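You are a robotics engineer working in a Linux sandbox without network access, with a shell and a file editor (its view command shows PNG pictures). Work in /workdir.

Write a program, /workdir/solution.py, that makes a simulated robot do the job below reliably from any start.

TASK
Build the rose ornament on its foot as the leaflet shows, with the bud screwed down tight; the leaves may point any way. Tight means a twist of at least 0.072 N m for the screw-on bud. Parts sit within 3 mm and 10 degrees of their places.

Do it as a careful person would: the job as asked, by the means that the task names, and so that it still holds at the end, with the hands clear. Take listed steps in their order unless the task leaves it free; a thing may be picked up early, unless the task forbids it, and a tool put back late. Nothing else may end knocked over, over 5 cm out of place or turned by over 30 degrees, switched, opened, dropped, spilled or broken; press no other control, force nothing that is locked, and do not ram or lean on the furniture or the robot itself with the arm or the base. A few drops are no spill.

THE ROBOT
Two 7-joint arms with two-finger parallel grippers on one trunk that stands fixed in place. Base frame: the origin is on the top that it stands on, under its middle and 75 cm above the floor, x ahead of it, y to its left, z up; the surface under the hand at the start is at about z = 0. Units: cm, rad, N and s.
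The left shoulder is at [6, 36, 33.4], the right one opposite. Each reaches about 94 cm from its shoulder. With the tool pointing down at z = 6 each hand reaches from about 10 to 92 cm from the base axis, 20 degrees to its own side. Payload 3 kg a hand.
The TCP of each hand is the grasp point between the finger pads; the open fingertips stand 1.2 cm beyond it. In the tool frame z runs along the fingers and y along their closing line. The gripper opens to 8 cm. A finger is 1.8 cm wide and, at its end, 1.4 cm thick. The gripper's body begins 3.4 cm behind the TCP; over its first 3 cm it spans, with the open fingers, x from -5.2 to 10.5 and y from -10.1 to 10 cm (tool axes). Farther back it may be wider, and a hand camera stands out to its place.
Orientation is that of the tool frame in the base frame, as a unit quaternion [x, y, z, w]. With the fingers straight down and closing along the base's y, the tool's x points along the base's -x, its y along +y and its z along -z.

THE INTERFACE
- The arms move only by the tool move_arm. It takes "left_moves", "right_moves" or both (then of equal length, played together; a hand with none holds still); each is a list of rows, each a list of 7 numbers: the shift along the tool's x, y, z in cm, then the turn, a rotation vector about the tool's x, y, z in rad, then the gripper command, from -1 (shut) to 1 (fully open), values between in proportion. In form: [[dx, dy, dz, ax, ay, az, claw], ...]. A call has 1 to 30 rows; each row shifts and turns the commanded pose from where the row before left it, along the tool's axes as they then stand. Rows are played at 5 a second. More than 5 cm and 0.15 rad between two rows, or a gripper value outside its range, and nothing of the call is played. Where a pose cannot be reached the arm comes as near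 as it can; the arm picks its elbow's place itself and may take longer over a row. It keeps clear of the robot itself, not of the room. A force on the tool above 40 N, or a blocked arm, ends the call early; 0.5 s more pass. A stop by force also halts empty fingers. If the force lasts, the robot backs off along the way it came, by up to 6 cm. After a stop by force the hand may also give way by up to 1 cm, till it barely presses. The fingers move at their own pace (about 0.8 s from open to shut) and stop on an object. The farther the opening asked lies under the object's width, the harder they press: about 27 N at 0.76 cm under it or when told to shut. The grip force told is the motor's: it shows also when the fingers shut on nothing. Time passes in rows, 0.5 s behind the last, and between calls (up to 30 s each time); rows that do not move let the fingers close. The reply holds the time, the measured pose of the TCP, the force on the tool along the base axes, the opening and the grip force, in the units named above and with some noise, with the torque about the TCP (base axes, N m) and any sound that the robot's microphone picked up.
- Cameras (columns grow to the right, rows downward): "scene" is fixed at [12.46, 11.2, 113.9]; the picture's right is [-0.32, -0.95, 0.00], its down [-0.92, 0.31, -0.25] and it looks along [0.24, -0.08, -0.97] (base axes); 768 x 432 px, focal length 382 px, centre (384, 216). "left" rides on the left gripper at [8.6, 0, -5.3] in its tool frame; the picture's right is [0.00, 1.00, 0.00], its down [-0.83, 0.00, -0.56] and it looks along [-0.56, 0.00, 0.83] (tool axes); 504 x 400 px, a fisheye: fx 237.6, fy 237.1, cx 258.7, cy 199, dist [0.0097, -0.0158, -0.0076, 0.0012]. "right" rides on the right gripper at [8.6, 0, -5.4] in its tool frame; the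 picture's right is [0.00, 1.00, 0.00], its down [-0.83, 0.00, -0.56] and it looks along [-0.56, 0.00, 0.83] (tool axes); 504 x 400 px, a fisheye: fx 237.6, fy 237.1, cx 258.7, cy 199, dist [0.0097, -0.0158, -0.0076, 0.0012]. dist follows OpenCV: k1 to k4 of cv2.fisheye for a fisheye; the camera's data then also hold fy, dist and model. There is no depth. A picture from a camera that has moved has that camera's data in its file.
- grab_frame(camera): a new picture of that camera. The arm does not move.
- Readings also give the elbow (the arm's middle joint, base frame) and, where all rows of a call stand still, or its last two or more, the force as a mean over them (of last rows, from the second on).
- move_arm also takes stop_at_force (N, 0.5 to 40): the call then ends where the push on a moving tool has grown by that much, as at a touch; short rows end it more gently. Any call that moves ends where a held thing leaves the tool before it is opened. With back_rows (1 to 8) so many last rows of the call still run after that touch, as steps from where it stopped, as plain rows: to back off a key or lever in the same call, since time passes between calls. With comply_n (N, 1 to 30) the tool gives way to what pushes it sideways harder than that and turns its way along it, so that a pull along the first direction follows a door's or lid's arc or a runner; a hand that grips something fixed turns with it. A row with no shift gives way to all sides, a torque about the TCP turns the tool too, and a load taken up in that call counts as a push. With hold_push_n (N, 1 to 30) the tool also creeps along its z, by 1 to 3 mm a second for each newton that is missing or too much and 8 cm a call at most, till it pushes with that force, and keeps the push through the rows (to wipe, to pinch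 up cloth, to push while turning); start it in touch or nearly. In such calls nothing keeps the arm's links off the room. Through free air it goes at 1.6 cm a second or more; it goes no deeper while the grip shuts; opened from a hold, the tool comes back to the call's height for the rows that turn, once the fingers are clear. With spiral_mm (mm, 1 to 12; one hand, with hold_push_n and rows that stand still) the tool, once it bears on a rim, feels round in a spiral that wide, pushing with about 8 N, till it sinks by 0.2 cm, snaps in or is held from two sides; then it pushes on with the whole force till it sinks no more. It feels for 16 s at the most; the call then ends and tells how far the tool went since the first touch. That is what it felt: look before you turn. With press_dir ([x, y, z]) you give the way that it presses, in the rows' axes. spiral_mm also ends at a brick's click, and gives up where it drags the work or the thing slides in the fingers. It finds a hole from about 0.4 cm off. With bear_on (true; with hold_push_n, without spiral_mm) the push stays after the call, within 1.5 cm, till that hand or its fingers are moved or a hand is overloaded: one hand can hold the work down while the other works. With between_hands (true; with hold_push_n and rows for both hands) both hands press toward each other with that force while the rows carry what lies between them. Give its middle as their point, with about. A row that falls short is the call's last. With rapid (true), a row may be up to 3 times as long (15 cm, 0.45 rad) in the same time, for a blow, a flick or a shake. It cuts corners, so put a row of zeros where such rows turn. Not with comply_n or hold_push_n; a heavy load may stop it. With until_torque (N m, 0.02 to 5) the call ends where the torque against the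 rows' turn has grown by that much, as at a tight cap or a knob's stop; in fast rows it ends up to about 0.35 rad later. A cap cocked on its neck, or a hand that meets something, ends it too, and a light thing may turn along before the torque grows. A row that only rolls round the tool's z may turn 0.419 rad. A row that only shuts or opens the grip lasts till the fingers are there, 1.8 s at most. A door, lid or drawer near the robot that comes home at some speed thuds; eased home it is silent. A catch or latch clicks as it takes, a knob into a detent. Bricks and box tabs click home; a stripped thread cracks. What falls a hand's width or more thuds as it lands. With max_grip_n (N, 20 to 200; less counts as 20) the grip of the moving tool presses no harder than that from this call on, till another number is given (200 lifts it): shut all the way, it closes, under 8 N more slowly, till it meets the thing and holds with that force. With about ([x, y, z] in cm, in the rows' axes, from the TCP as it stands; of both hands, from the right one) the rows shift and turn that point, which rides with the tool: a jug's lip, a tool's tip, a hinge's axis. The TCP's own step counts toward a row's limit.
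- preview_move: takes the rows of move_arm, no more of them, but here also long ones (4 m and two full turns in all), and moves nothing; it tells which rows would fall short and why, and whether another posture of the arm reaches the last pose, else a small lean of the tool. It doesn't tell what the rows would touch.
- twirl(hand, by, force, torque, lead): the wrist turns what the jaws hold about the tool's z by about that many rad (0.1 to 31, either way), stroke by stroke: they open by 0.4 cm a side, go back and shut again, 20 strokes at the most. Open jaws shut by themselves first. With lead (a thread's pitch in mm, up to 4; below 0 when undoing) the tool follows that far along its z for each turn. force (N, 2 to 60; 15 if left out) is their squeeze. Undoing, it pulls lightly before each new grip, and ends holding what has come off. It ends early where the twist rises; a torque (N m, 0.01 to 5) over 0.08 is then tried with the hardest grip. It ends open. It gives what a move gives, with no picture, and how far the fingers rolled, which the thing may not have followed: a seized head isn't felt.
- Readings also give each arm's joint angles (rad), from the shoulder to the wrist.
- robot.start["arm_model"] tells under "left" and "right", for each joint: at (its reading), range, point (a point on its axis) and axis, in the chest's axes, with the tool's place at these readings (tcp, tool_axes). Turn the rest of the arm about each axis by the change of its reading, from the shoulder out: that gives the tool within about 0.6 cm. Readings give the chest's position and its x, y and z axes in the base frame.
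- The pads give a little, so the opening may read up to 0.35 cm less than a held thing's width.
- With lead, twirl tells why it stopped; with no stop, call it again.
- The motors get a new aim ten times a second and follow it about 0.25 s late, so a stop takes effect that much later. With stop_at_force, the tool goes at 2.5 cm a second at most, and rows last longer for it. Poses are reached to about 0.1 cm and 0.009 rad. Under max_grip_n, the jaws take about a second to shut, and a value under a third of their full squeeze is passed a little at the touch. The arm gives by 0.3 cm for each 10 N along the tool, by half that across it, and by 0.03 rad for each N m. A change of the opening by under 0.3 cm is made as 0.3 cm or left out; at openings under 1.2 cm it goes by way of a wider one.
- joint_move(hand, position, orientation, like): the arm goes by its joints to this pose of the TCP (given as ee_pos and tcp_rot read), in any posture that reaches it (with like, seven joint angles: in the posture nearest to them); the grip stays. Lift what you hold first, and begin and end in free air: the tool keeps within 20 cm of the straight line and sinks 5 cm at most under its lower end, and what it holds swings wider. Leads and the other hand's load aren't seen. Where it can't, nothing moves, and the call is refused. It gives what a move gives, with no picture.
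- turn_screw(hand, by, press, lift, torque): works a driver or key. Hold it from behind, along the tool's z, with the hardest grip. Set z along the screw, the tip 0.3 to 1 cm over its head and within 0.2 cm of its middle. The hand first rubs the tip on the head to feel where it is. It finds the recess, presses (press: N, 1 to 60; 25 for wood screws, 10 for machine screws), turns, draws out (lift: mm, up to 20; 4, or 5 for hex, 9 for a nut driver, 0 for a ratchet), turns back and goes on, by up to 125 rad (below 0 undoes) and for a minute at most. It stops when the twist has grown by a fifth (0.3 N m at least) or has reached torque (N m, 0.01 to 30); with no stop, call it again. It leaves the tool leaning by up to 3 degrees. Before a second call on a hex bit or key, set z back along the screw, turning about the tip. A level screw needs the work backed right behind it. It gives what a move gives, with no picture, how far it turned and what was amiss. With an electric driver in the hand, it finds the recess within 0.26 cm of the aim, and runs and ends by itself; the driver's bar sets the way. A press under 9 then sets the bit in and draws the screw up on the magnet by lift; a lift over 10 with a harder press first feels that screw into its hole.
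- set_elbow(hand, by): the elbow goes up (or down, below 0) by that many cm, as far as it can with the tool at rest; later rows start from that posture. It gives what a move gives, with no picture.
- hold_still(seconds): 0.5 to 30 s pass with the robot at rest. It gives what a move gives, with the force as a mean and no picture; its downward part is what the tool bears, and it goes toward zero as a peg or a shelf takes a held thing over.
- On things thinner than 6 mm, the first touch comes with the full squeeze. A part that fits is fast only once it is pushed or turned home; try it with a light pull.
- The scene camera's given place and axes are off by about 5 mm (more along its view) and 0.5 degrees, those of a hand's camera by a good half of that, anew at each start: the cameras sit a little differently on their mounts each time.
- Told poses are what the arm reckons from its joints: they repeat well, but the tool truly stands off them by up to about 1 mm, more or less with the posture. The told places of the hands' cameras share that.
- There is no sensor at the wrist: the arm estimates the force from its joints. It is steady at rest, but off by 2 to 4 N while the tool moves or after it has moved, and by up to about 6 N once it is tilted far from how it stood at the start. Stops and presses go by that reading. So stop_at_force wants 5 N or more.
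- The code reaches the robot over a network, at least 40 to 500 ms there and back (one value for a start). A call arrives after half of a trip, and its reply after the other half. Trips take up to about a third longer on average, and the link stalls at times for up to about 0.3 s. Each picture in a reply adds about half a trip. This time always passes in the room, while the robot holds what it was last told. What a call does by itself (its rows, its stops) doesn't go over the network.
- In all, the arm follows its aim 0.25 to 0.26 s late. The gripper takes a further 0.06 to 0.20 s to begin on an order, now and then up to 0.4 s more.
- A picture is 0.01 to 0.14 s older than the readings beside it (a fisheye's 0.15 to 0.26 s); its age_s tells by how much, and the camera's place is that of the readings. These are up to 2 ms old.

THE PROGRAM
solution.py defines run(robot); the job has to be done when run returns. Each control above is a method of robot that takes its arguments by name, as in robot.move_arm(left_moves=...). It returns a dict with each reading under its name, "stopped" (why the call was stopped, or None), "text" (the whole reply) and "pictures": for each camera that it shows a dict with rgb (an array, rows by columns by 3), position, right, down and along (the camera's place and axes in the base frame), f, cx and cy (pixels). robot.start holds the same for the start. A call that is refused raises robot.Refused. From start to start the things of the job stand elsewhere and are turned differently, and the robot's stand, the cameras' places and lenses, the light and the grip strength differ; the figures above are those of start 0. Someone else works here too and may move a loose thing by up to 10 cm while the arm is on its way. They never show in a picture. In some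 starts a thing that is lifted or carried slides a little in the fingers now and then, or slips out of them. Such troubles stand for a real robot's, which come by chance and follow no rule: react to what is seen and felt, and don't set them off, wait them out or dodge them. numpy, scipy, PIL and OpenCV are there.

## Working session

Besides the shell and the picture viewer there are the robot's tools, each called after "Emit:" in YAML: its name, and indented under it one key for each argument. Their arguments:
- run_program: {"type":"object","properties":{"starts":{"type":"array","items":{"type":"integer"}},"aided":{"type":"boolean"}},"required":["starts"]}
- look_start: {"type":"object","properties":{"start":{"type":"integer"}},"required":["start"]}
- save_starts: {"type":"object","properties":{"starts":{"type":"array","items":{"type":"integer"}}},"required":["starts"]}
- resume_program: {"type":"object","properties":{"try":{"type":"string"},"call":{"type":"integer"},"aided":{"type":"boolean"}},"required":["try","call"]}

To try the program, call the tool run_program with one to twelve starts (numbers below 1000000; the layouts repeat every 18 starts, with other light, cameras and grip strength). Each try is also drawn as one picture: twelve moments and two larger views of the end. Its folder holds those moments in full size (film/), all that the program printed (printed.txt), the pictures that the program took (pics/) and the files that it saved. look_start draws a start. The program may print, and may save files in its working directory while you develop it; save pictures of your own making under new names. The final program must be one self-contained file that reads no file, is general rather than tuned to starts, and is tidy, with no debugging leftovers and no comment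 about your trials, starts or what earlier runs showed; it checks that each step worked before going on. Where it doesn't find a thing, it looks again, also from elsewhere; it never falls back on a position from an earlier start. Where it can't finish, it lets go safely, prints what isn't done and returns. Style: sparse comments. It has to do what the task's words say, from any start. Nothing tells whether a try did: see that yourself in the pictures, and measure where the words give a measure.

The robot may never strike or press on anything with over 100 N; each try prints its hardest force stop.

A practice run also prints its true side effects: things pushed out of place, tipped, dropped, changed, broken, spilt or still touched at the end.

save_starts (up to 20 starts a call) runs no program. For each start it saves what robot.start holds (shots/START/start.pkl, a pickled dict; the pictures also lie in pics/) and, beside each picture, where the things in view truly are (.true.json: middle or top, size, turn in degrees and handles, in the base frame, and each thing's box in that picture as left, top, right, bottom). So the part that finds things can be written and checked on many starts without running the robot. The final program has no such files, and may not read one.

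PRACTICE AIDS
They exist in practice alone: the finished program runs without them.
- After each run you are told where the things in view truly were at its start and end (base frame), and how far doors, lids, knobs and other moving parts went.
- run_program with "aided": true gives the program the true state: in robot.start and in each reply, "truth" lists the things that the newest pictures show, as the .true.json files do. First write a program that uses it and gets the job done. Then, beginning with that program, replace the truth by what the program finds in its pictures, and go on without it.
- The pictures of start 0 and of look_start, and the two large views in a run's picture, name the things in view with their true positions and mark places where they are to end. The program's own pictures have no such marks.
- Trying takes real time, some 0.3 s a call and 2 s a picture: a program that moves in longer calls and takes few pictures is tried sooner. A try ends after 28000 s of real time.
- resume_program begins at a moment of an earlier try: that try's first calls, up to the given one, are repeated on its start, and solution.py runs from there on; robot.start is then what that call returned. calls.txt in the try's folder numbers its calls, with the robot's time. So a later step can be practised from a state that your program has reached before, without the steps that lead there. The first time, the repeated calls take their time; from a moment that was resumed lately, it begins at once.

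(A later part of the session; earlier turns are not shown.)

View /workdir/m0.png

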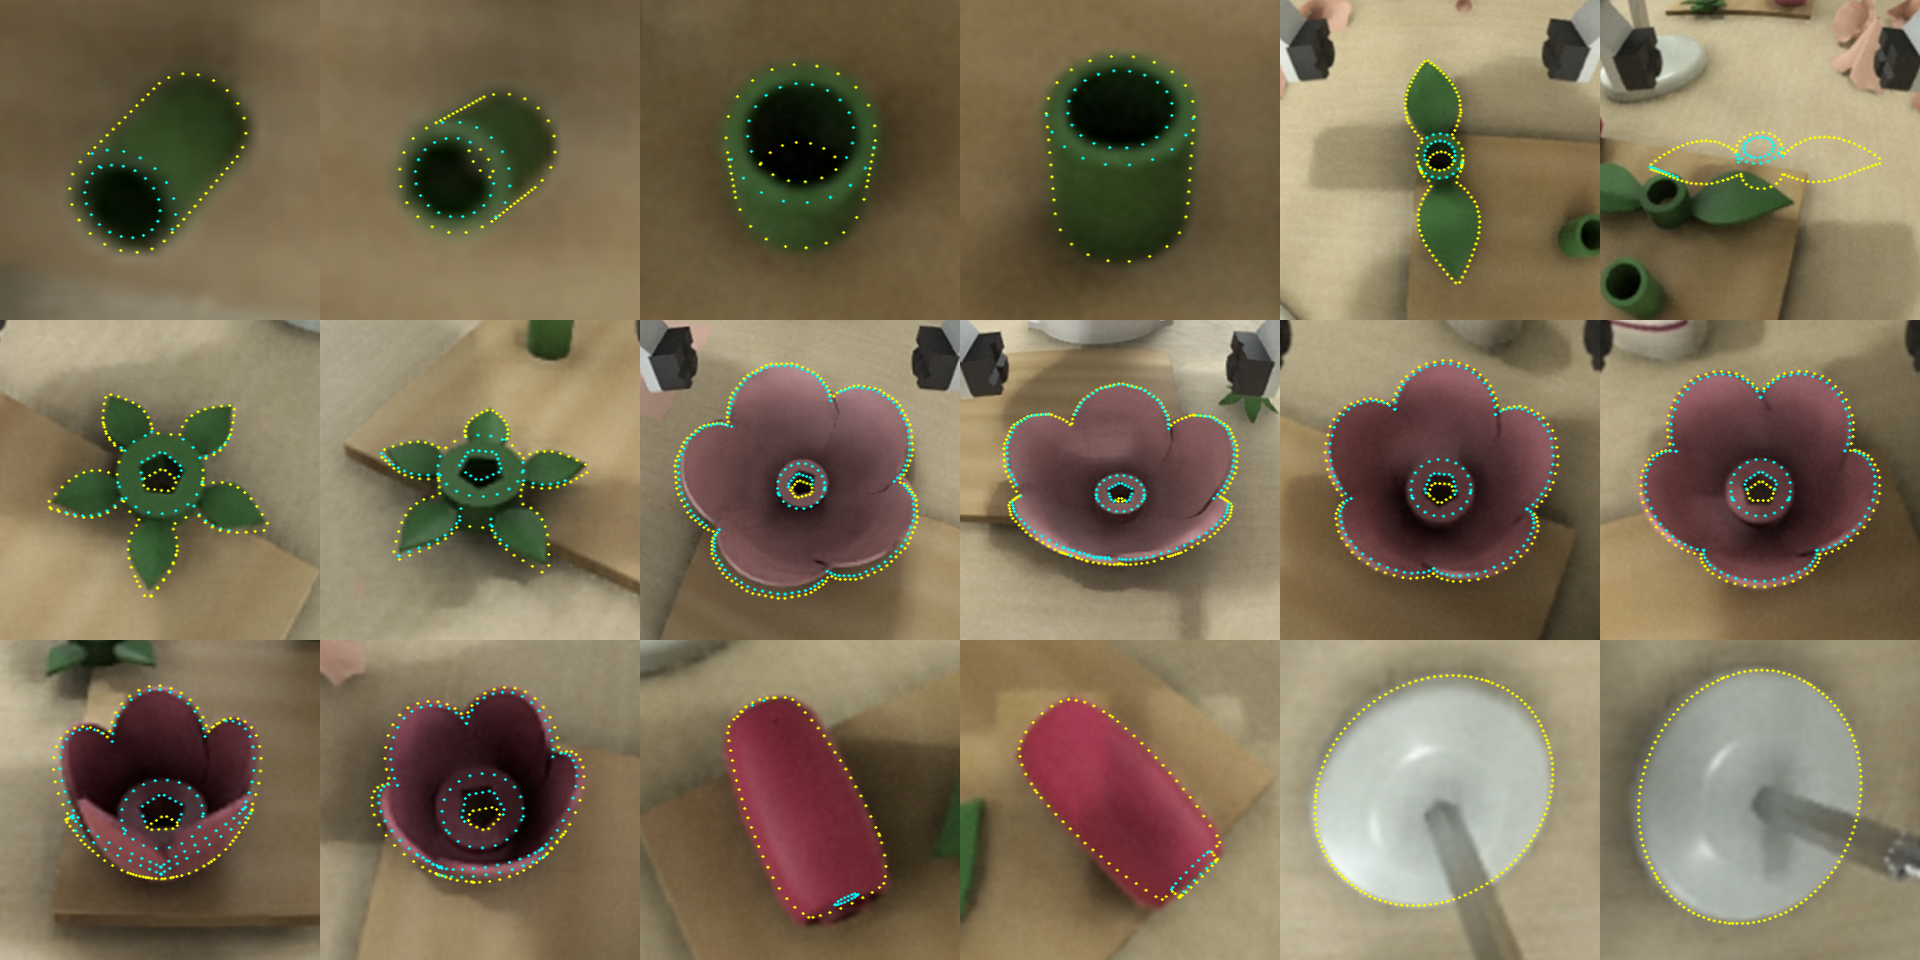

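```bash
cd /workdir && ls && wc -l src/* && cat mk.sh && cat src/a_geo.py src/b_kin.py
```

```text
base.py
build_data.py
data.py
lib.py
m0.png
m1.png
m2.png
mk.sh
pics
runs
shapes0.py
shots
solution.py
src
start0
t_col.py
t_fit0.py
t_kin.py
truth.py
truths.txt
viz.py
x_data.py
   79 src/a_geo.py
  101 src/b_kin.py
  114 src/c_cam.py
  155 src/d_rig.py
  143 src/e_shape.py
   64 src/f_fit.py
  656 total
cat src/a_geo.py src/b_kin.py src/c_cam.py src/d_rig.py src/e_shape.py src/f_fit.py > lib.py
import math

import cv2
import numpy as np
from scipy import ndimage
from scipy.spatial import cKDTree
from scipy.spatial.transform import Rotation

X, Y, Z = np.eye(3)
DEG = math.pi / 180
FIFTH = 2 * math.pi / 5
HANDS = ("left", "right")


def other(hand):
    return HANDS[hand == "left"]


def unit(v):
    v = np.asarray(v, float)
    return v / (np.linalg.norm(v, axis=-1, keepdims=True) + 1e-12)


def rot(vector):
    return Rotation.from_rotvec(vector).as_matrix()


def rotvec(matrix):
    return Rotation.from_matrix(matrix).as_rotvec()


def pose(turn=None, at=(0, 0, 0)):
    T = np.eye(4)
    if turn is not None:
        T[:3, :3] = turn
    T[:3, 3] = at
    return T


def inv(T):
    return np.linalg.inv(T)


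def apply(T, points):
    return np.asarray(points, float) @ np.swapaxes(T[..., :3, :3], -1, -2) + T[..., None, :3, 3]


def shifted(T, by):
    T = np.array(T)
    T[..., :3, 3] += by
    return T


def frame(z, y):
    """Axes with the given z, and y as near to the given one as can be."""
    z = unit(z)
    x = unit(np.cross(y, z))
    return np.column_stack([x, np.cross(z, x), z])


def heading(angle):
    return np.array([math.cos(angle), math.sin(angle), 0.0])


def angle_between(a, b):
    return math.acos(float(np.clip(unit(a) @ unit(b), -1, 1)))


def wrap(angle, period=2 * math.pi):
    return (angle + period / 2) % period - period / 2


def gap(A, B):
    return np.linalg.norm(A[:3, 3] - B[:3, 3]), np.linalg.norm(rotvec(A[:3, :3].T @ B[:3, :3]))


def blend(A, B, share):
    turn = A[:3, :3] @ rot(share * rotvec(A[:3, :3].T @ B[:3, :3]))
    return pose(turn, A[:3, 3] + share * (B[:3, 3] - A[:3, 3]))


class Arm:
    """Kinematics of one arm, and balls that enclose its links."""

    def __init__(self, start, hand):
        model = start["arm_model"][hand]
        chest, axes = np.array(start["chest position"]), np.array(start["chest axes"])
        self.at = np.array(model["at"])
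        self.low, self.high = np.array(model["range"]).T
        self.point = np.array(model["point"]) @ axes + chest
        self.axis = unit(np.array(model["axis"]) @ axes)
        tool_axes = np.array(model["tool_axes"]) @ axes
        self.tool = pose(frame(tool_axes[2], tool_axes[1]), np.array(model["tcp"]) @ axes + chest)
        self.shoulder = self.point[0]
        self.side = np.sign(self.shoulder[1])
        self.link, self.centre, self.radius = self._balls()

    def _balls(self):
        p, a = self.point, self.axis
        upper = unit(p[2] - p[0])
        fore = a[4] * np.sign(a[4] @ (p[4] - p[3]))
        tool = self.tool
        balls = [(0, p[0] - h * Z, r) for h, r in ((29, 8.0), (23, 7.0), (17, 6.5), (11, 6.5), (5, 6.5))]
        balls += [(0, p[0] - 27 * Z - 8 * X, 9.0)]
        balls += [(1, p[0] + s * a[1], 6.5) for s in (-7, 0, 7)]
        balls += [(2, p[0] + s * upper, 6.5) for s in (8, 16, 24)]
        balls += [(3, p[3] + s * a[3], 6.5) for s in (-5.5, 0, 5.5)]
        balls += [(4, p[4] - s * fore, 6.2) for s in (33, 27, 21)]
        balls += [(5, p[4] - s * fore - t * a[5], r) for s, t, r in ((15, 6, 4.5), (8, 8, 4.5), (0, 7, 5.5))]
        balls += [(6, p[4], 5.5)]
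        balls += [(7, apply(tool, [[0, 0, -z]])[0], 5.2) for z in (25, 19, 13)]
        balls += [(7, apply(tool, [[0, y, -7]])[0], 4.0) for y in (-7, -2.5, 2.5, 7)]
        balls += [(7, apply(tool, [[8.6, 0, -6]])[0], 2.8), (7, apply(tool, [[4, 0, -8.5]])[0], 2.5)]
        balls += [(7, apply(tool, [[0, y, -1]])[0], 2.2) for y in (-4, 0, 4)]
        return (np.array(column) for column in zip(*balls))

    def links(self, q):
        """The motion of every link from the posture in which the model was given."""
        q = np.atleast_2d(q)
        chain = [np.tile(np.eye(4), (len(q), 1, 1))]
        for j in range(7):
            step = chain[0].copy()
            K = np.cross(np.eye(3), self.axis[j])
            d = (q[:, j] - self.at[j])[:, None, None]
            step[:, :3, :3] += np.sin(d) * K + (1 - np.cos(d)) * (K @ K)
            step[:, :3, 3] = self.point[j] - step[:, :3, :3] @ self.point[j]
            chain.append(chain[-1] @ step)
        return np.stack(chain, 1)

    def tool_at(self, q):
        return self.links(q)[:, 7] @ self.tool

    def balls(self, q):
        M = self.links(q)[:, self.link]
        return np.einsum("nbij,bj->nbi", M[..., :3, :3], self.centre) + M[..., :3, 3]

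    def slack(self, q):
        """Each posture's distance to the nearest end of a joint's range; the elbow needs less."""
        room = np.minimum(q - self.low, self.high - q)
        return (room * [1, 1, 1, 2.5, 1, 1, 1]).min(-1)

    def solve(self, goals, q, rounds=45, relax=True):
        """Postures that reach the goals, found from q. Returns them and which ones got there."""
        q = np.array(q, float)
        for i in range(rounds):
            M = self.links(q)
            T = M[:, 7] @ self.tool
            axes = np.einsum("njab,jb->nja", M[:, :7, :3, :3], self.axis)
            points = np.einsum("njab,jb->nja", M[:, :7, :3, :3], self.point) + M[:, :7, :3, 3]
            turn = rotvec(goals[:, :3, :3] @ np.swapaxes(T[:, :3, :3], 1, 2))
            error = np.concatenate([(goals[:, :3, 3] - T[:, :3, 3]) / 30, turn], 1)
            J = np.swapaxes(np.concatenate([np.cross(axes, T[:, None, :3, 3] - points) / 30, axes], 2), 1, 2)
            pull = np.zeros_like(q)
            if relax and i < rounds - 8:
                pull = np.maximum(0, self.low + 0.5 - q) - np.maximum(0, q - self.high + 0.5)
                pull[:, 3] = 0
                pull[:, 2] -= 0.25 * q[:, 2]
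            rest = error - np.einsum("nij,nj->ni", J, pull)
            gain = np.linalg.solve(J @ np.swapaxes(J, 1, 2) + 1e-3 * np.eye(6), rest[..., None])[..., 0]
            step = np.einsum("nij,ni->nj", J, gain) + pull
            step *= np.minimum(1, 0.4 / (np.abs(step).max(1, keepdims=True) + 1e-9))
            q = np.clip(q + step, self.low + 0.02, self.high - 0.02)
        return q, np.abs(error).max(1) < 2e-3

    def postures(self, goals):
        """For each goal the easiest posture with the elbow up, and whether there is one."""
        goals = np.asarray(goals)
        wrist = goals[:, :3, 3] - 20 * goals[:, :3, 2] - self.shoulder
        seeds = np.tile([0, 0.1, 0, 2.1, 0, 0.9, 0], (len(goals), 3, 1)).astype(float)
        seeds[..., 0] = (np.arctan2(wrist[:, 1], wrist[:, 0]) * self.axis[0, 2])[:, None]
        seeds[..., 6] = self.low[6] + (self.high[6] - self.low[6]) * np.array([0.17, 0.5, 0.83])
        q, found = self.solve(np.repeat(goals, 3, 0), seeds.reshape(-1, 7))
        strain = np.where(found, self.strain(q), np.inf).reshape(-1, 3)
        best = strain.argmin(1)
        rows = np.arange(len(goals))
        return q.reshape(-1, 3, 7)[rows, best], np.isfinite(strain[rows, best])

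    def strain(self, q):
        near_end = np.maximum(0, 0.5 - self.slack(q))
        return 8 * near_end ** 2 + 0.3 * q[:, 2] ** 2 + 0.15 * q[:, 4] ** 2 + np.maximum(0, 0.9 - q[:, 3]) ** 2
```

```bash
cd /workdir && cat src/c_cam.py src/d_rig.py
```

```text
def tints(rgb):
    logs = np.log(cv2.GaussianBlur(rgb.astype(np.float32), (0, 0), 0.7) + 3)
    return np.stack([logs[..., 0] - logs[..., 1], logs[..., 2] - logs[..., 1]], -1)


def commonest(values):
    centre = np.median(values, 0)
    for reach in (0.15, 0.08, 0.05, 0.04, 0.04, 0.04):
        apart = np.linalg.norm(values - centre, axis=1)
        centre = values[apart <= max(reach, apart.min())].mean(0)
    return centre


def ramp(values, low, high):
    return np.clip((values - low) / (high - low), 0, 1).astype(np.float32)


def sample(image, pixels):
    pixels = np.asarray(pixels, np.float32)
    flat = pixels.reshape(-1, 2)
    padded = np.zeros((-(-len(flat) // 1024) * 1024 or 1024, 2), np.float32)
    padded[:len(flat)] = flat
    out = cv2.remap(image, padded.reshape(-1, 1024, 2), None, cv2.INTER_LINEAR, borderMode=cv2.BORDER_REPLICATE)
    return out.reshape((-1,) + image.shape[2:])[:len(flat)].reshape(pixels.shape[:-1] + image.shape[2:])


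# A finger as boxes: half its width, then from and to outward of the pad's face, then from and to along the tool.
FINGER = np.array([[0.9, 0.0, 1.45, -0.8, 1.2], [1.0, 0.6, 2.2, -1.8, -0.6], [1.05, 1.2, 2.65, -3.5, -1.6],
                   [1.05, 0.0, 2.65, -4.5, -3.0]])


def finger_boxes(opening):
    boxes = []
    for half, inner, outer, back, front in FINGER:
        boxes.append([[-half, opening / 2 + inner, back], [half, opening / 2 + outer, front]])
        boxes.append([[-half, -opening / 2 - outer, back], [half, -opening / 2 - inner, front]])
    return np.array(boxes)


class View:
    """One picture of a hand's fisheye, with the camera's pose corrected for its mount."""

    def __init__(self, picture, tool, opening, mount, table_tint):
        self.rgb = np.asarray(picture["rgb"])
        self.told = pose(frame(picture["along"], picture["down"]), picture["position"])
        self.T = self.told @ mount
        self.tool, self.opening, self.table_tint = tool, opening, table_tint
        self.focal = np.array([picture["f"], picture["fy"]])
        self.middle = np.array([picture["cx"], picture["cy"]])
        self.dist = np.array(picture["dist"])
        self.size = np.array(self.rgb.shape[1::-1])
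        self.smooth = cv2.GaussianBlur(self.rgb.astype(np.float32), (0, 0), 0.6)
        self._masks = {}

    @property
    def eye(self):
        return self.T[:3, 3]

    def _spread(self, theta):
        k, t = self.dist, theta * theta
        return 1 + t * (k[0] + t * (k[1] + t * (k[2] + t * k[3])))

    def project(self, points):
        c = (np.asarray(points, float) - self.eye) @ self.T[:3, :3]
        r = np.hypot(c[..., 0], c[..., 1]) + 1e-9
        theta = np.arctan2(r, c[..., 2])
        scale = theta * self._spread(np.minimum(theta, 1.3)) / r
        return self.middle + self.focal * c[..., :2] * scale[..., None]

    def rays(self, pixels):
        d = (np.asarray(pixels, float) - self.middle) / self.focal
        r = np.linalg.norm(d, axis=-1) + 1e-9
        theta = r
        for _ in range(4):
            theta = r / self._spread(theta)
        local = np.concatenate([d * (np.sin(theta) / r)[..., None], np.cos(theta)[..., None]], -1)
        return local @ self.T[:3, :3].T

    def on_level(self, pixels, z):
        rays = self.rays(pixels)
        return self.eye + rays * ((z - self.eye[2]) / np.minimum(rays[..., 2], -1e-3))[..., None]

    def framed(self, pixels):
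        inside = ((pixels > 3) & (pixels < self.size - 4)).all(-1)
        return inside & (np.linalg.norm(pixels - self.middle, axis=-1) < 0.99 * self.focal[0])

    def sees(self, points, margin=0.12):
        """Which points are in the picture and not behind the camera's own hand."""
        back = inv(self.tool)
        eye, local = apply(back, [self.eye])[0], apply(back, points)
        boxes = np.concatenate([finger_boxes(self.opening), [[[-3.2, -10.3, -12], [2.2, 10.3, -3.6]]]])
        way = local - eye
        way[np.abs(way) < 1e-9] = 1e-9
        a = (boxes[:, 0] - margin - eye) / way[:, None]
        b = (boxes[:, 1] + margin - eye) / way[:, None]
        enter, leave = np.minimum(a, b).max(-1), np.maximum(a, b).min(-1)
        return self.framed(self.project(points)) & ~((enter < leave) & (enter < 1) & (leave > 0)).any(1)

    def mask(self, colour):
        """How much each pixel has the named colour, judged against the table's own."""
        if not self._masks:
            red, blue = np.moveaxis(tints(self.rgb) - self.table_tint, -1, 0)
            purple, pale = 0.8 * red + 0.6 * blue, 0.8 * blue - 0.6 * red
            lit = ramp(self.smooth.max(-1), 10, 22)
            plain = ramp(-np.abs(purple), -0.13, -0.08)
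            pink = ramp(blue + 0.33 * red, 0.12, 0.21) * ramp(red, 0.06, 0.16) * lit
            self._masks = {"green": ramp(-purple, 0.13, 0.29) * lit,
                           "pink": pink,
                           "crimson": pink * ramp(purple, 0.3, 0.6),
                           "white": plain * ramp(pale, 0.05, 0.13) * ramp(self.smooth.max(-1), 50, 70),
                           "wood": plain * ramp(-pale, -0.07, -0.03) * lit}
        return self._masks[colour]


class Trouble(Exception):
    """A step did not go as planned."""


class Rig:
    """The robot's two arms: readings, plain moves, and planned travel among what has been seen."""

    def __init__(self, robot):
        self.robot = robot
        self.reading = robot.start
        self.arms = {hand: Arm(robot.start, hand) for hand in HANDS}
        self.claw = dict.fromkeys(HANDS, 1.0)
        self.mount = {hand: np.eye(4) for hand in HANDS}
        self.load = dict.fromkeys(HANDS)
        self.camera = {}
        for hand in HANDS:
            self.camera[hand] = inv(self.tool(hand)) @ self._view(hand, robot.start).told
        self.obstacles = cKDTree([[0, 0, -50]])

    def tool(self, hand):
        return pose(Rotation.from_quat(self.reading[hand + "_tcp_rot"]).as_matrix(), self.reading[hand + "_ee_pos"])

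    def joints(self, hand):
        return np.array(self.reading[hand + "_joint angles"])

    def opening(self, hand):
        return self.reading[hand + "_grip_width"]

    def _view(self, hand, reply):
        return View(reply["pictures"][hand], self.tool(hand), self.opening(hand), self.mount[hand])

    def look(self, hand):
        self.reading = self.robot.hold_still(seconds=0.5)
        return self._view(hand, self.robot.grab_frame(camera=hand))

    def play(self, hand, rows, **options):
        rows = [[float(v) for v in row] for row in rows]
        for i in range(0, len(rows), 30):
            self.reading = self.robot.move_arm(**{hand + "_moves": rows[i:i + 30]}, **options)
            if self.reading["stopped"]:
                return False
        return True

    def rows(self, hand, way, step):
        here, rows = self.tool(hand), []
        for goal in way:
            far, turn = gap(here, goal)
            n = max(1, math.ceil(far / step), math.ceil(turn / min(0.14, 0.05 * step + 0.02)))
            poses = [blend(here, goal, i / n) for i in range(n + 1)]
            for a, b in zip(poses, poses[1:]):
                d = inv(a) @ b
                rows.append([*d[:3, 3], *rotvec(d[:3, :3]), self.claw[hand]])
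            here = goal
        return rows

    def line(self, hand, *way, step=3.0, **options):
        """Straight through the given poses. True if the last one was reached."""
        done = self.play(hand, self.rows(hand, way, step), **options)
        far, turn = gap(self.tool(hand), way[-1])
        return done and far < 0.5 and turn < 0.05

    def jaws(self, hand, opening, **options):
        self.claw[hand] = float(np.clip(opening / 4 - 1, -1, 1))
        self.play(hand, [[0] * 6 + [self.claw[hand]]], **options)
        return self.opening(hand)

    def clearance(self, hand, q, near_work=False, others=None):
        """The least gap of each posture to the robot itself, the table and what stands on it."""
        arm, twin = self.arms[hand], self.arms[other(hand)]
        balls, radius, link = arm.balls(q), arm.radius, arm.link
        if self.load[hand] is not None and not near_work:
            centre, size = self.load[hand]
            balls = np.concatenate([balls, apply(arm.tool_at(q), [centre])], 1)
            radius, link = np.append(radius, size), np.append(link, 7)

        def between(a, ra, b, rb):
            return (np.linalg.norm(a[:, :, None] - b[:, None], axis=-1) - ra[:, None] - rb).min((1, 2))

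        far, near, moving = link >= 6, link <= 2, link >= 2
        gaps = [between(balls[:, far], radius[far], balls[:, near], radius[near])]
        if others is None:
            others = self.joints(other(hand))
        gaps.append(between(balls[:, moving], radius[moving], twin.balls(others), twin.radius) - 1)
        gaps.append(between(balls[:, moving], radius[moving], MAST[None], np.full(len(MAST), 5.0)))
        outer = (link >= 3) & ((radius > 4.2) | (not near_work))
        gaps.append((balls[:, outer, 2] - radius[outer]).min(1) - 1)
        gaps.append((self.obstacles.query(balls[:, outer], distance_upper_bound=15)[0] - radius[outer]).min(1))
        return np.min(gaps, 0)

    def _free(self, hand, a, b, least):
        n = 2 + int(np.abs(b - a).max() / 0.06)
        return self.clearance(hand, np.linspace(a, b, n)).min() >= least

    def follow(self, hand, q, way):
        """The postures that the arm passes when it goes from q straight through the poses."""
        arm, passed, good = self.arms[hand], [], np.ones(len(q), bool)
        for goals in way:
            q, found = arm.solve(goals, q, rounds=7, relax=False)
            good &= found
            passed.append(q)
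        return np.stack(passed, 1), good

    def route(self, hand, goal):
        arm, here = self.arms[hand], self.joints(hand)
        least = min(1.5, *(self.clearance(hand, [here, goal]) - 0.3))
        if self._free(hand, here, goal, least):
            return [goal]
        stops = []
        for q in (here, goal):
            T = arm.tool_at(q)[0]
            out = unit((T[:3, 3] - arm.shoulder) * [1, 1, 0])
            tries = np.array([shifted(T, max(4, z - T[2, 3]) * Z + r * out) for z in (20, 32, 42) for r in (0, 10)])
            raised, found = arm.solve(tries, np.tile(q, (len(tries), 1)), rounds=20, relax=False)
            stops.append([q] + [r for r in raised[found] if self._free(hand, q, r, least)])
        pairs = sorted(((a, b) for a in stops[0] for b in stops[1]),
                       key=lambda ab: np.abs(np.diff([here, *ab, goal], axis=0)).max(1).sum())
        for by_rest in (False, True):
            for a, b in pairs:
                way = [a, self.rest(hand, (a[6] + b[6]) / 2), b] if by_rest else [a, b]
                if all(self._free(hand, u, v, least) for u, v in zip(way, way[1:])):
                    return [q for q in way if q is not here and q is not goal] + [goal]
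        return None

    def rest(self, hand, roll=None):
        return np.array([-0.1, -0.75, 0, 2.2, 0, 1.45, self.joints(hand)[6] if roll is None else roll])

    def travel(self, hand, goal):
        """By the joints to a posture, on a way that is clear."""
        way = self.route(hand, goal)
        if way is None:
            raise Trouble("no clear way for the %s arm" % hand)
        for stop in way:
            here = self.joints(hand)
            n = math.ceil((np.abs(stop - here) * [1, 1, 1, 1, 0.7, 0.7, 0.3]).max() / 0.7 + 1e-6)
            for q in np.linspace(here, stop, n + 1)[1:]:
                T = self.arms[hand].tool_at(q)[0]
                try:
                    self.reading = self.robot.joint_move(
                        hand=hand, position=T[:3, 3].tolist(),
                        orientation=Rotation.from_matrix(T[:3, :3]).as_quat().tolist(), like=q.tolist())
                except self.robot.Refused as refusal:
                    raise Trouble("the %s arm can't go there: %s" % (hand, refusal))
                if self.reading["stopped"]:
                    raise Trouble("the %s arm was stopped: %s" % (hand, self.reading["stopped"]))

    def aim(self, hand, target, eye, roll=0.0):
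        """The tool's pose with which its camera, at eye, has the target in the middle of the picture."""
        z = unit(np.subtract(target, eye))
        y = heading(roll) if abs(z[2]) > 0.999 else rot(roll * z) @ (z * [1, 1, 0] + Z)
        return pose(frame(z, y), eye) @ inv(self.camera[hand])


MAST = np.array([[-2 - 0.2 * z, 0, z] for z in range(4, 110, 5)])
```

```bash
cd /workdir && cat src/e_shape.py src/f_fit.py shapes0.py data.py t_fit0.py
```

```text
def lathe(profile, sides=20, bore=None):
    """A surface of revolution from (radius, z) points; those within bore become a pentagon's flats."""
    angle = np.linspace(0, 2 * math.pi, sides + 1)
    rings = []
    for r, z in profile:
        if bore is not None and r <= bore:
            side = np.floor(angle / FIFTH + 1e-9)
            share = (angle / FIFTH - side)[:, None]
            a, b = (np.column_stack([np.cos(k * FIFTH), np.sin(k * FIFTH)]) for k in (side, side + 1))
            ring = r / math.cos(FIFTH / 2) * (a + share * (b - a))
        else:
            ring = r * np.column_stack([np.cos(angle), np.sin(angle)])
        rings.append(np.column_stack([ring, np.full(sides + 1, z)]))
    return np.array(rings)


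def tube(outer, inner, height, keyed=False):
    return lathe([(inner, 0), (outer, 0), (outer, height), (inner, height), (inner, 0)], 20, inner if keyed else None)


def leaf(reach, widths, heights, sag, thickness):
    """A leaf along x, as a flat tube round its midrib."""
    across = np.array([0, 0.6, 1, 1, 0.6, 0, -0.6, -1, -1, -0.6, 0])
    lower = np.array([0, 0, 0, 1, 1, 1, 1, 1, 0, 0, 0])
    x = np.linspace(*reach, len(widths))[:, None]
    y = np.array(widths)[:, None] * across
    z = np.polyval(np.polyfit(np.linspace(*reach, len(heights)), heights, len(heights) - 1), x)
    return np.stack(np.broadcast_arrays(x, y, z - sag * y * y - thickness * lower), -1)[:, ::-1]


def wall(curve, t):
    """Points (radius, z) and outward normals on a cup's wall, a cubic Bezier curve."""
    c, t = np.reshape(curve, (4, 2)), np.asarray(t, float)[..., None]
    point = (1 - t) ** 3 * c[0] + 3 * t * (1 - t) ** 2 * c[1] + 3 * t * t * (1 - t) * c[2] + t ** 3 * c[3]
    along = unit((1 - t) ** 2 * (c[1] - c[0]) + 2 * t * (1 - t) * (c[2] - c[1]) + t * t * (c[3] - c[2]))
    return point, along[..., ::-1] * [1, -1]


def petal(curve, outline, cupping, spiral, thickness):
    """A petal along x: up its outer face and down its inner one."""
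    v = np.array([-1, -0.88, -0.66, -0.35, 0, 0.35, 0.66, 0.88, 1])
    top = np.array([*outline[::-1], 1, *outline])
    t = np.array([0, 0.25, 0.45, 0.65, 0.83, 1, 1, 0.83, 0.65, 0.45, 0.25, 0])[:, None] * top
    point, normal = wall(curve, t)
    point = point + normal * (thickness * np.repeat([0.5, -0.5], 6))[:, None, None]
    radius = point[..., 0] + t * (spiral * v - cupping * v * v)
    angle = v * (FIFTH / 2 + 0.02)
    return np.stack([radius * np.cos(angle), radius * np.sin(angle), point[..., 1]], -1)


def round_about(patch, count, start=0.0):
    return [patch @ rot((start + 2 * math.pi * k / count) * Z).T for k in range(count)]


class Shape:
    """A triangle mesh made of grids of points, with the edges that a camera can see on it."""

    def __init__(self, patches, colour, fold=0):
        self.patches, self.colour, self.fold = patches, colour, fold
        points, faces = [], []
        for patch in patches:
            flat = patch.reshape(-1, 3)
            same = np.array([min(near) for near in cKDTree(flat).query_ball_point(flat, 1e-6)])
            index = (same + sum(map(len, points))).reshape(patch.shape[:2])
            a, b, c, d = index[:-1, :-1], index[:-1, 1:], index[1:, 1:], index[1:, :-1]
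            faces += [np.stack(corners, -1).reshape(-1, 3) for corners in ((a, b, c), (a, c, d))]
            points.append(flat)
        self.points, faces = np.concatenate(points), np.concatenate(faces)
        corner = self.points[faces]
        normals = np.cross(corner[:, 1] - corner[:, 0], corner[:, 2] - corner[:, 0])
        area = np.linalg.norm(normals, axis=1) / 2
        self.faces, self.normals, area = faces[area > 1e-7], unit(normals[area > 1e-7]), area[area > 1e-7]
        sides = {}
        for i, face in enumerate(self.faces.tolist()):
            for k in range(3):
                sides.setdefault(tuple(sorted((face[k], face[k - 1]))), []).append(i)
        ends = np.array([edge for edge, both in sides.items() if len(both) == 2])
        pairs = np.array([both for both in sides.values() if len(both) == 2])
        bend = np.einsum("ij,ij->i", self.normals[pairs[:, 0]], self.normals[pairs[:, 1]])
        ends, pairs, bend = (a[bend < 0.99999] for a in (ends, pairs, bend))
        length = np.linalg.norm(self.points[ends[:, 0]] - self.points[ends[:, 1]], axis=1)
        cuts = np.maximum(1, np.round(length / 0.3)).astype(int)
        which = np.repeat(np.arange(len(ends)), cuts)
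        self.ends, self.pairs, self.sharp = ends[which], pairs[which], bend[which] < 0.2
        self.share = np.concatenate([(np.arange(n) + 0.5) / n for n in cuts])[:, None]
        self.length = (length / cuts)[which]
        self.marks = self.marks_on(self.points)
        self.along = unit(self.points[self.ends[:, 1]] - self.points[self.ends[:, 0]])
        self.middle = np.array([0, 0, (self.points[:, 2].min() + self.points[:, 2].max()) / 2])
        self.radius = np.linalg.norm(self.points - self.middle, axis=1).max()
        rng = np.random.default_rng(0)
        picked = rng.choice(len(area), int(40 * area.sum()), p=area / area.sum())
        cloud = np.einsum("nk,nkj->nj", rng.dirichlet([1, 1, 1], len(picked)), self.points[self.faces[picked]])
        cloud = np.concatenate([self.marks[self.sharp], cloud])
        self.cloud = cloud[np.sort(np.unique(np.round(cloud / 0.3), axis=0, return_index=True)[1])]

    def marks_on(self, points):
        return points[self.ends[:, 0]] * (1 - self.share) + points[self.ends[:, 1]] * self.share

    def depth(self, eye, rays):
        """How far each ray from the eye goes till it meets the shape."""
        corner = self.points[self.faces] - eye
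        height = np.einsum("ij,ij->i", corner[:, 0], self.normals)
        front = height < 0
        corner, rays = corner[front].astype(np.float32), rays.astype(np.float32)
        hit = np.ones((len(rays), len(corner)), bool)
        for k in range(3):
            hit &= rays @ np.cross(corner[:, k], corner[:, k - 1] - corner[:, k]).T >= 0
        ray, face = np.nonzero(hit)
        out = np.full(len(rays), np.inf)
        slope = np.einsum("ij,ij->i", rays[ray], self.normals[front][face])
        np.minimum.at(out, ray, height[front][face] / np.minimum(slope, -1e-9))
        return out

    def edges(self, view, T, inner=False, hiding=()):
        """The marks that lie on a visible edge, their pixels and normals, and which are on the outline."""
        eye = apply(inv(T), [view.eye])[0]
        facing = np.einsum("nkj,nj->nk", self.normals[self.pairs], eye - self.marks) > 0
        rim = facing[:, 0] != facing[:, 1]
        index = np.flatnonzero(rim | (self.sharp & facing[:, 0]) if inner else rim)
        points = apply(T, self.marks[index])
        seen = view.sees(points)
        index, points = index[seen], points[seen]
        pixels = view.project(points)
        tangent = (view.project(points + 0.01 * self.along[index] @ T[:3, :3].T) - pixels) / 0.01
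        normal = unit(tangent[:, ::-1] * [1, -1])
        faces = self.faces[self.pairs[index, facing[index, 1].astype(int)]]
        toward = view.project(apply(T, self.points[faces].mean(1))) - pixels
        normal *= -np.sign(np.einsum("ij,ij->i", normal, toward))[:, None]
        rays = view.rays(pixels + 0.6 * normal)
        far = np.linalg.norm(points - view.eye, axis=1)
        behind = self.depth(eye, rays @ T[:3, :3]) - far
        outline = np.isinf(behind)
        keep = outline | (behind > np.where(rim[index], 0.4, -0.15)) if inner else outline.copy()
        for shape, U in hiding:
            beyond = shape.depth(apply(inv(U), [view.eye])[0], rays @ U[:3, :3]) - far
            keep &= beyond > -0.15
            outline &= np.isinf(beyond) | (shape.colour != self.colour)
        weight = np.minimum(1, np.linalg.norm(tangent, axis=1) * self.length[index] / 4)
        keep &= (weight > 0.03) & (outline | inner)
        return index[keep], pixels[keep], normal[keep], outline[keep], weight[keep]


def find_edges(view, colour, pixels, normals, outline, reach):
    """Where along each normal the picture has the edge, and how sure that is."""
    step = 0.5 if reach < 6 else 1.0
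    pad = int(2 / step)
    offsets = np.arange(-int(reach / step) - pad, int(reach / step) + pad + 1) * step
    places = pixels[:, None] + offsets[:, None] * normals[:, None]
    side = normals[:, None, ::-1] * [0.8, -0.8]
    profile = sum(sample(view.smooth, places + k * side) for k in (-1, 0, 1)) / 3
    slope = np.linalg.norm(profile[:, 2:] - profile[:, :-2], axis=-1)[:, pad - 1:len(offsets) - pad - 1] / (2 * step)
    level = np.linalg.norm(profile, axis=-1)[:, pad:-pad] + 60
    strength = slope / (slope + 0.04 * level)
    if colour is not None:
        inside = sample(view.mask(colour), places)
        change = np.clip(inside[:, :-2 * pad] - inside[:, 2 * pad:], 0, 1)
        strength *= np.where(outline[:, None], change, 0.7)
    offsets = offsets[pad:-pad]
    peak = np.zeros(slope.shape, bool)
    peak[:, 1:-1] = (slope[:, 1:-1] >= slope[:, :-2]) & (slope[:, 1:-1] > slope[:, 2:])
    best = (strength * peak * np.exp(-(offsets / reach) ** 2)).argmax(1).clip(1, len(offsets) - 2)
    rows = np.arange(len(best))
    a, b, c = (slope[rows, best + k] for k in (-1, 0, 1))
    shift = np.clip(0.5 * (a - c) / np.minimum(a - 2 * b + c, -1e-6), -1, 1)
    return offsets[best] + step * shift, ramp((strength * peak)[rows, best], 0.08, 0.45)


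def nudged(T, about, by):
    """T shifted by by[:3] and turned by by[3:] about a point of the body."""
    centre = apply(T, [about])[0]
    turn = rot(by[3:])
    return pose(turn @ T[:3, :3], centre + by[:3] + turn @ (T[:3, 3] - centre))


def fit(shape, T, views, reaches=(8, 5, 3, 2, 2), inner=False, spread=(2, 2, 2, 1, 1, 1), hiding=()):
    """Moves the shape until its edges lie on those in the views. Returns the pose and the share that matched."""
    moved, stiffness, score = np.zeros(6), np.diag(1 / np.square(spread)), 0.0
    for reach in reaches:
        slopes, errors, weights, counted = [], [], [], []
        centre = apply(T, [shape.middle])[0]
        for view in views:
            index, pixels, normals, outline, weight = shape.edges(view, T, inner and reach <= 3, hiding)
            if len(index) < 4:
                continue
            offset, sure = find_edges(view, shape.colour, pixels, normals, outline, reach)
            points = apply(T, shape.marks[index])
            d = np.stack([np.einsum("ij,ij->i", view.project(points + 0.01 * e) - pixels, normals) / 0.01
                          for e in (X, Y, Z)], 1)
            slopes.append(np.concatenate([d, np.cross(points - centre, d)], 1))
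            errors.append(offset)
            weights.append(weight * sure)
            counted.append(weight * outline)
        if not slopes:
            return T, 0.0
        J, e, w, n = (np.concatenate(a) for a in (slopes, errors, weights, counted))
        by = np.zeros(6)
        for scale in (0.6, 0.3, 0.2):
            W = J.T * (w / (1 + ((e - J @ by) / max(0.5, scale * reach)) ** 2))
            by = np.linalg.solve(W @ J + stiffness, W @ e - stiffness @ moved)
        moved += by
        T = nudged(T, shape.middle, by)
        good = (w > 0) * np.exp(-((e - J @ by) / 1.3) ** 2)
        score = float(n @ good / (n.sum() + 2))
    return T, score
from lib import *
def cup(p,phase):
    R,h,a=p[0:3]; curve=[1.1,p[3],p[4],p[5],p[6],p[7],p[8],p[9]]
    return [tube(R,a,h,True)]+round_about(petal(curve,p[10:14],p[14],p[15],p[16]),5,phase+p[17])
BUILD={
 'long stem sleeve':(lambda p:[tube(*p)],'green',0,[1.125,0.8,4.0]),
 'short stem sleeve':(lambda p:[tube(*p)],'green',0,[1.125,0.8,2.5]),
 'leaf collar':(lambda p:[tube(*p[:3])]+round_about(leaf((1.0,p[3]),[*p[4:11],0.02],p[11:15],p[15],p[16]),2),'green',2,[1.2,0.8,2.0,6.8,.45,1.15,1.55,1.6,1.4,1.0,.55,.7,1.4,1.4,.8,0.1,0.2]),
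 'sepal star':(lambda p:[tube(*p[:3],True)]+round_about(leaf((1.25,p[3]),[*p[4:9],0.02],p[9:12],p[12],p[13]),5,FIFTH/2+p[14]),'green',5,[1.4,0.6,1.6,4.0,.3,.7,.8,.68,.38,.9,1.0,.6,0.1,0.2,0]),
 'large petal cup':(lambda p:cup(p,0),'pink',5,[1.3,1.3,.6,.2,3.0,.3,5.0,2.0,5.9,4.5,.97,.9,.8,.7,0,0,.2,0]),
 'medium petal cup':(lambda p:cup(p,FIFTH/2),'pink',5,[1.3,1.3,.6,.2,2.5,.3,3.8,2.0,4.4,4.3,.97,.9,.8,.7,0,0,.2,0]),
 'small petal cup':(lambda p:cup(p,0),'pink',5,[1.3,1.3,.6,.2,2.0,.4,2.7,2.0,2.9,4.0,.97,.9,.8,.7,0,0,.2,0]),
 'screw-on bud':(lambda p:[lathe([(0,p[9]),(p[10],p[9]),(p[10],0),(p[0],0),(p[1],.5),(p[2],1.2),(p[3],2.2),(p[4],3.4),(p[5],4.6),(p[6],p[7]),(0.75,p[7]),(0.75,p[8]),(0,p[8])])],'crimson',0,[1.15,1.42,1.57,1.6,1.55,1.42,1.15,5.9,6.2,1.0,0.35]),
 'ornament foot':(lambda p:[lathe([(0,0),(p[0],0),(p[1],p[2]),(p[3],p[4]),(p[5],p[6]),(p[7],p[8]),(0,p[9])],40)],'white',0,[5.5,5.6,.5,5.45,1.1,4.8,1.6,2.5,2.0,2.1]),
}
def make(name,p=None):
    f,c,fold,p0=BUILD[name]
    return Shape(f(np.array(p0 if p is None else p,float)),c,fold)
import pickle,glob,re,os
from lib import *
def load(run,mounts=None):
    S=pickle.load(open(run+'/store.pkl','rb'))
    tint={h:commonest(np.concatenate([tints(s['pic']['rgb'])[30:330:3,60:440:3].reshape(-1,2) for s in S if s['hand']==h and s['tag']=='survey'])) for h in HANDS}
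    for s in S:
        s['view']=View(s['pic'],s['tool'],s['opening'],np.eye(4) if mounts is None else mounts[s['hand']],tint[s['hand']])
        s['true']={t['name']:t for t in s['truth'] or []}
    return S
RUNS=[r for r in ['runs/005_start0']+sorted(glob.glob('runs/006_*')) if glob.glob(r+'/store.pkl')]
def overlay(view,items,centre=None,half=None,n=320,inner=True):
    if centre is None:
        sh,T=items[0]; centre=apply(T,[sh.middle])[0]; half=sh.radius*1.15+0.5
    c=view.project(centre); h=half/np.linalg.norm(centre-view.eye)*view.focal[0]*1.05
    k=n/(2*h); M=np.array([[-k,0,n/2+k*c[0]],[0,-k,n/2+k*c[1]]])
    im=cv2.warpAffine(view.rgb,M,(n,n),flags=cv2.INTER_CUBIC)
    for sh,T in items:
        idx,px,nr,out,w=sh.edges(view,T,inner,[i for i in items if i[0] is not sh])
        for p,o in zip(px@M[:,:2].T+M[:,2],out):
            cv2.circle(im,(int(p[0]*16),int(p[1]*16)),14,(255,255,0) if o else (0,255,255),-1,cv2.LINE_AA,4)
    return im
from data import *
from shapes0 import *
from viz import sheet
import time
S=load(RUNS[0]); ims=[]
for name in BUILD:
    sh=make(name)
    ss=[s for s in S if s['tag']==name] or [s for s in S if name in s['true']][:2]
    t=ss[0]['true'][name]; vs=[s['view'] for s in ss]
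    t0=time.time(); best=None
    c=np.array(t['centre'],float)
    if name=='ornament foot': c[2]=1
    for yaw in (np.arange(0,72,18) if sh.fold==5 else np.arange(0,360,45) if t['tilt']>45 else [t['yaw']]):
        R=rot(yaw*DEG*Z)@rot((90*DEG if t['tilt']>45 else 0)*Y)
        T,sc=fit(sh,pose(R,c-R@sh.middle),vs,(12,8,5,3,2,2),True)
        if best is None or sc>best[1]: best=(T,sc)
    T,sc=best
    print(name,len(sh.faces),len(sh.marks),len(sh.cloud),round(sc,2),apply(T,[sh.middle])[0].round(2),t['centre'],T[:3,2].round(2),round(math.atan2(T[1,0],T[0,0])/DEG),t['yaw'],round(time.time()-t0,2))
    ims+=[overlay(v,[(sh,T)]) for v in vs[:2]]
sheet(ims,6,'m0.png')
```

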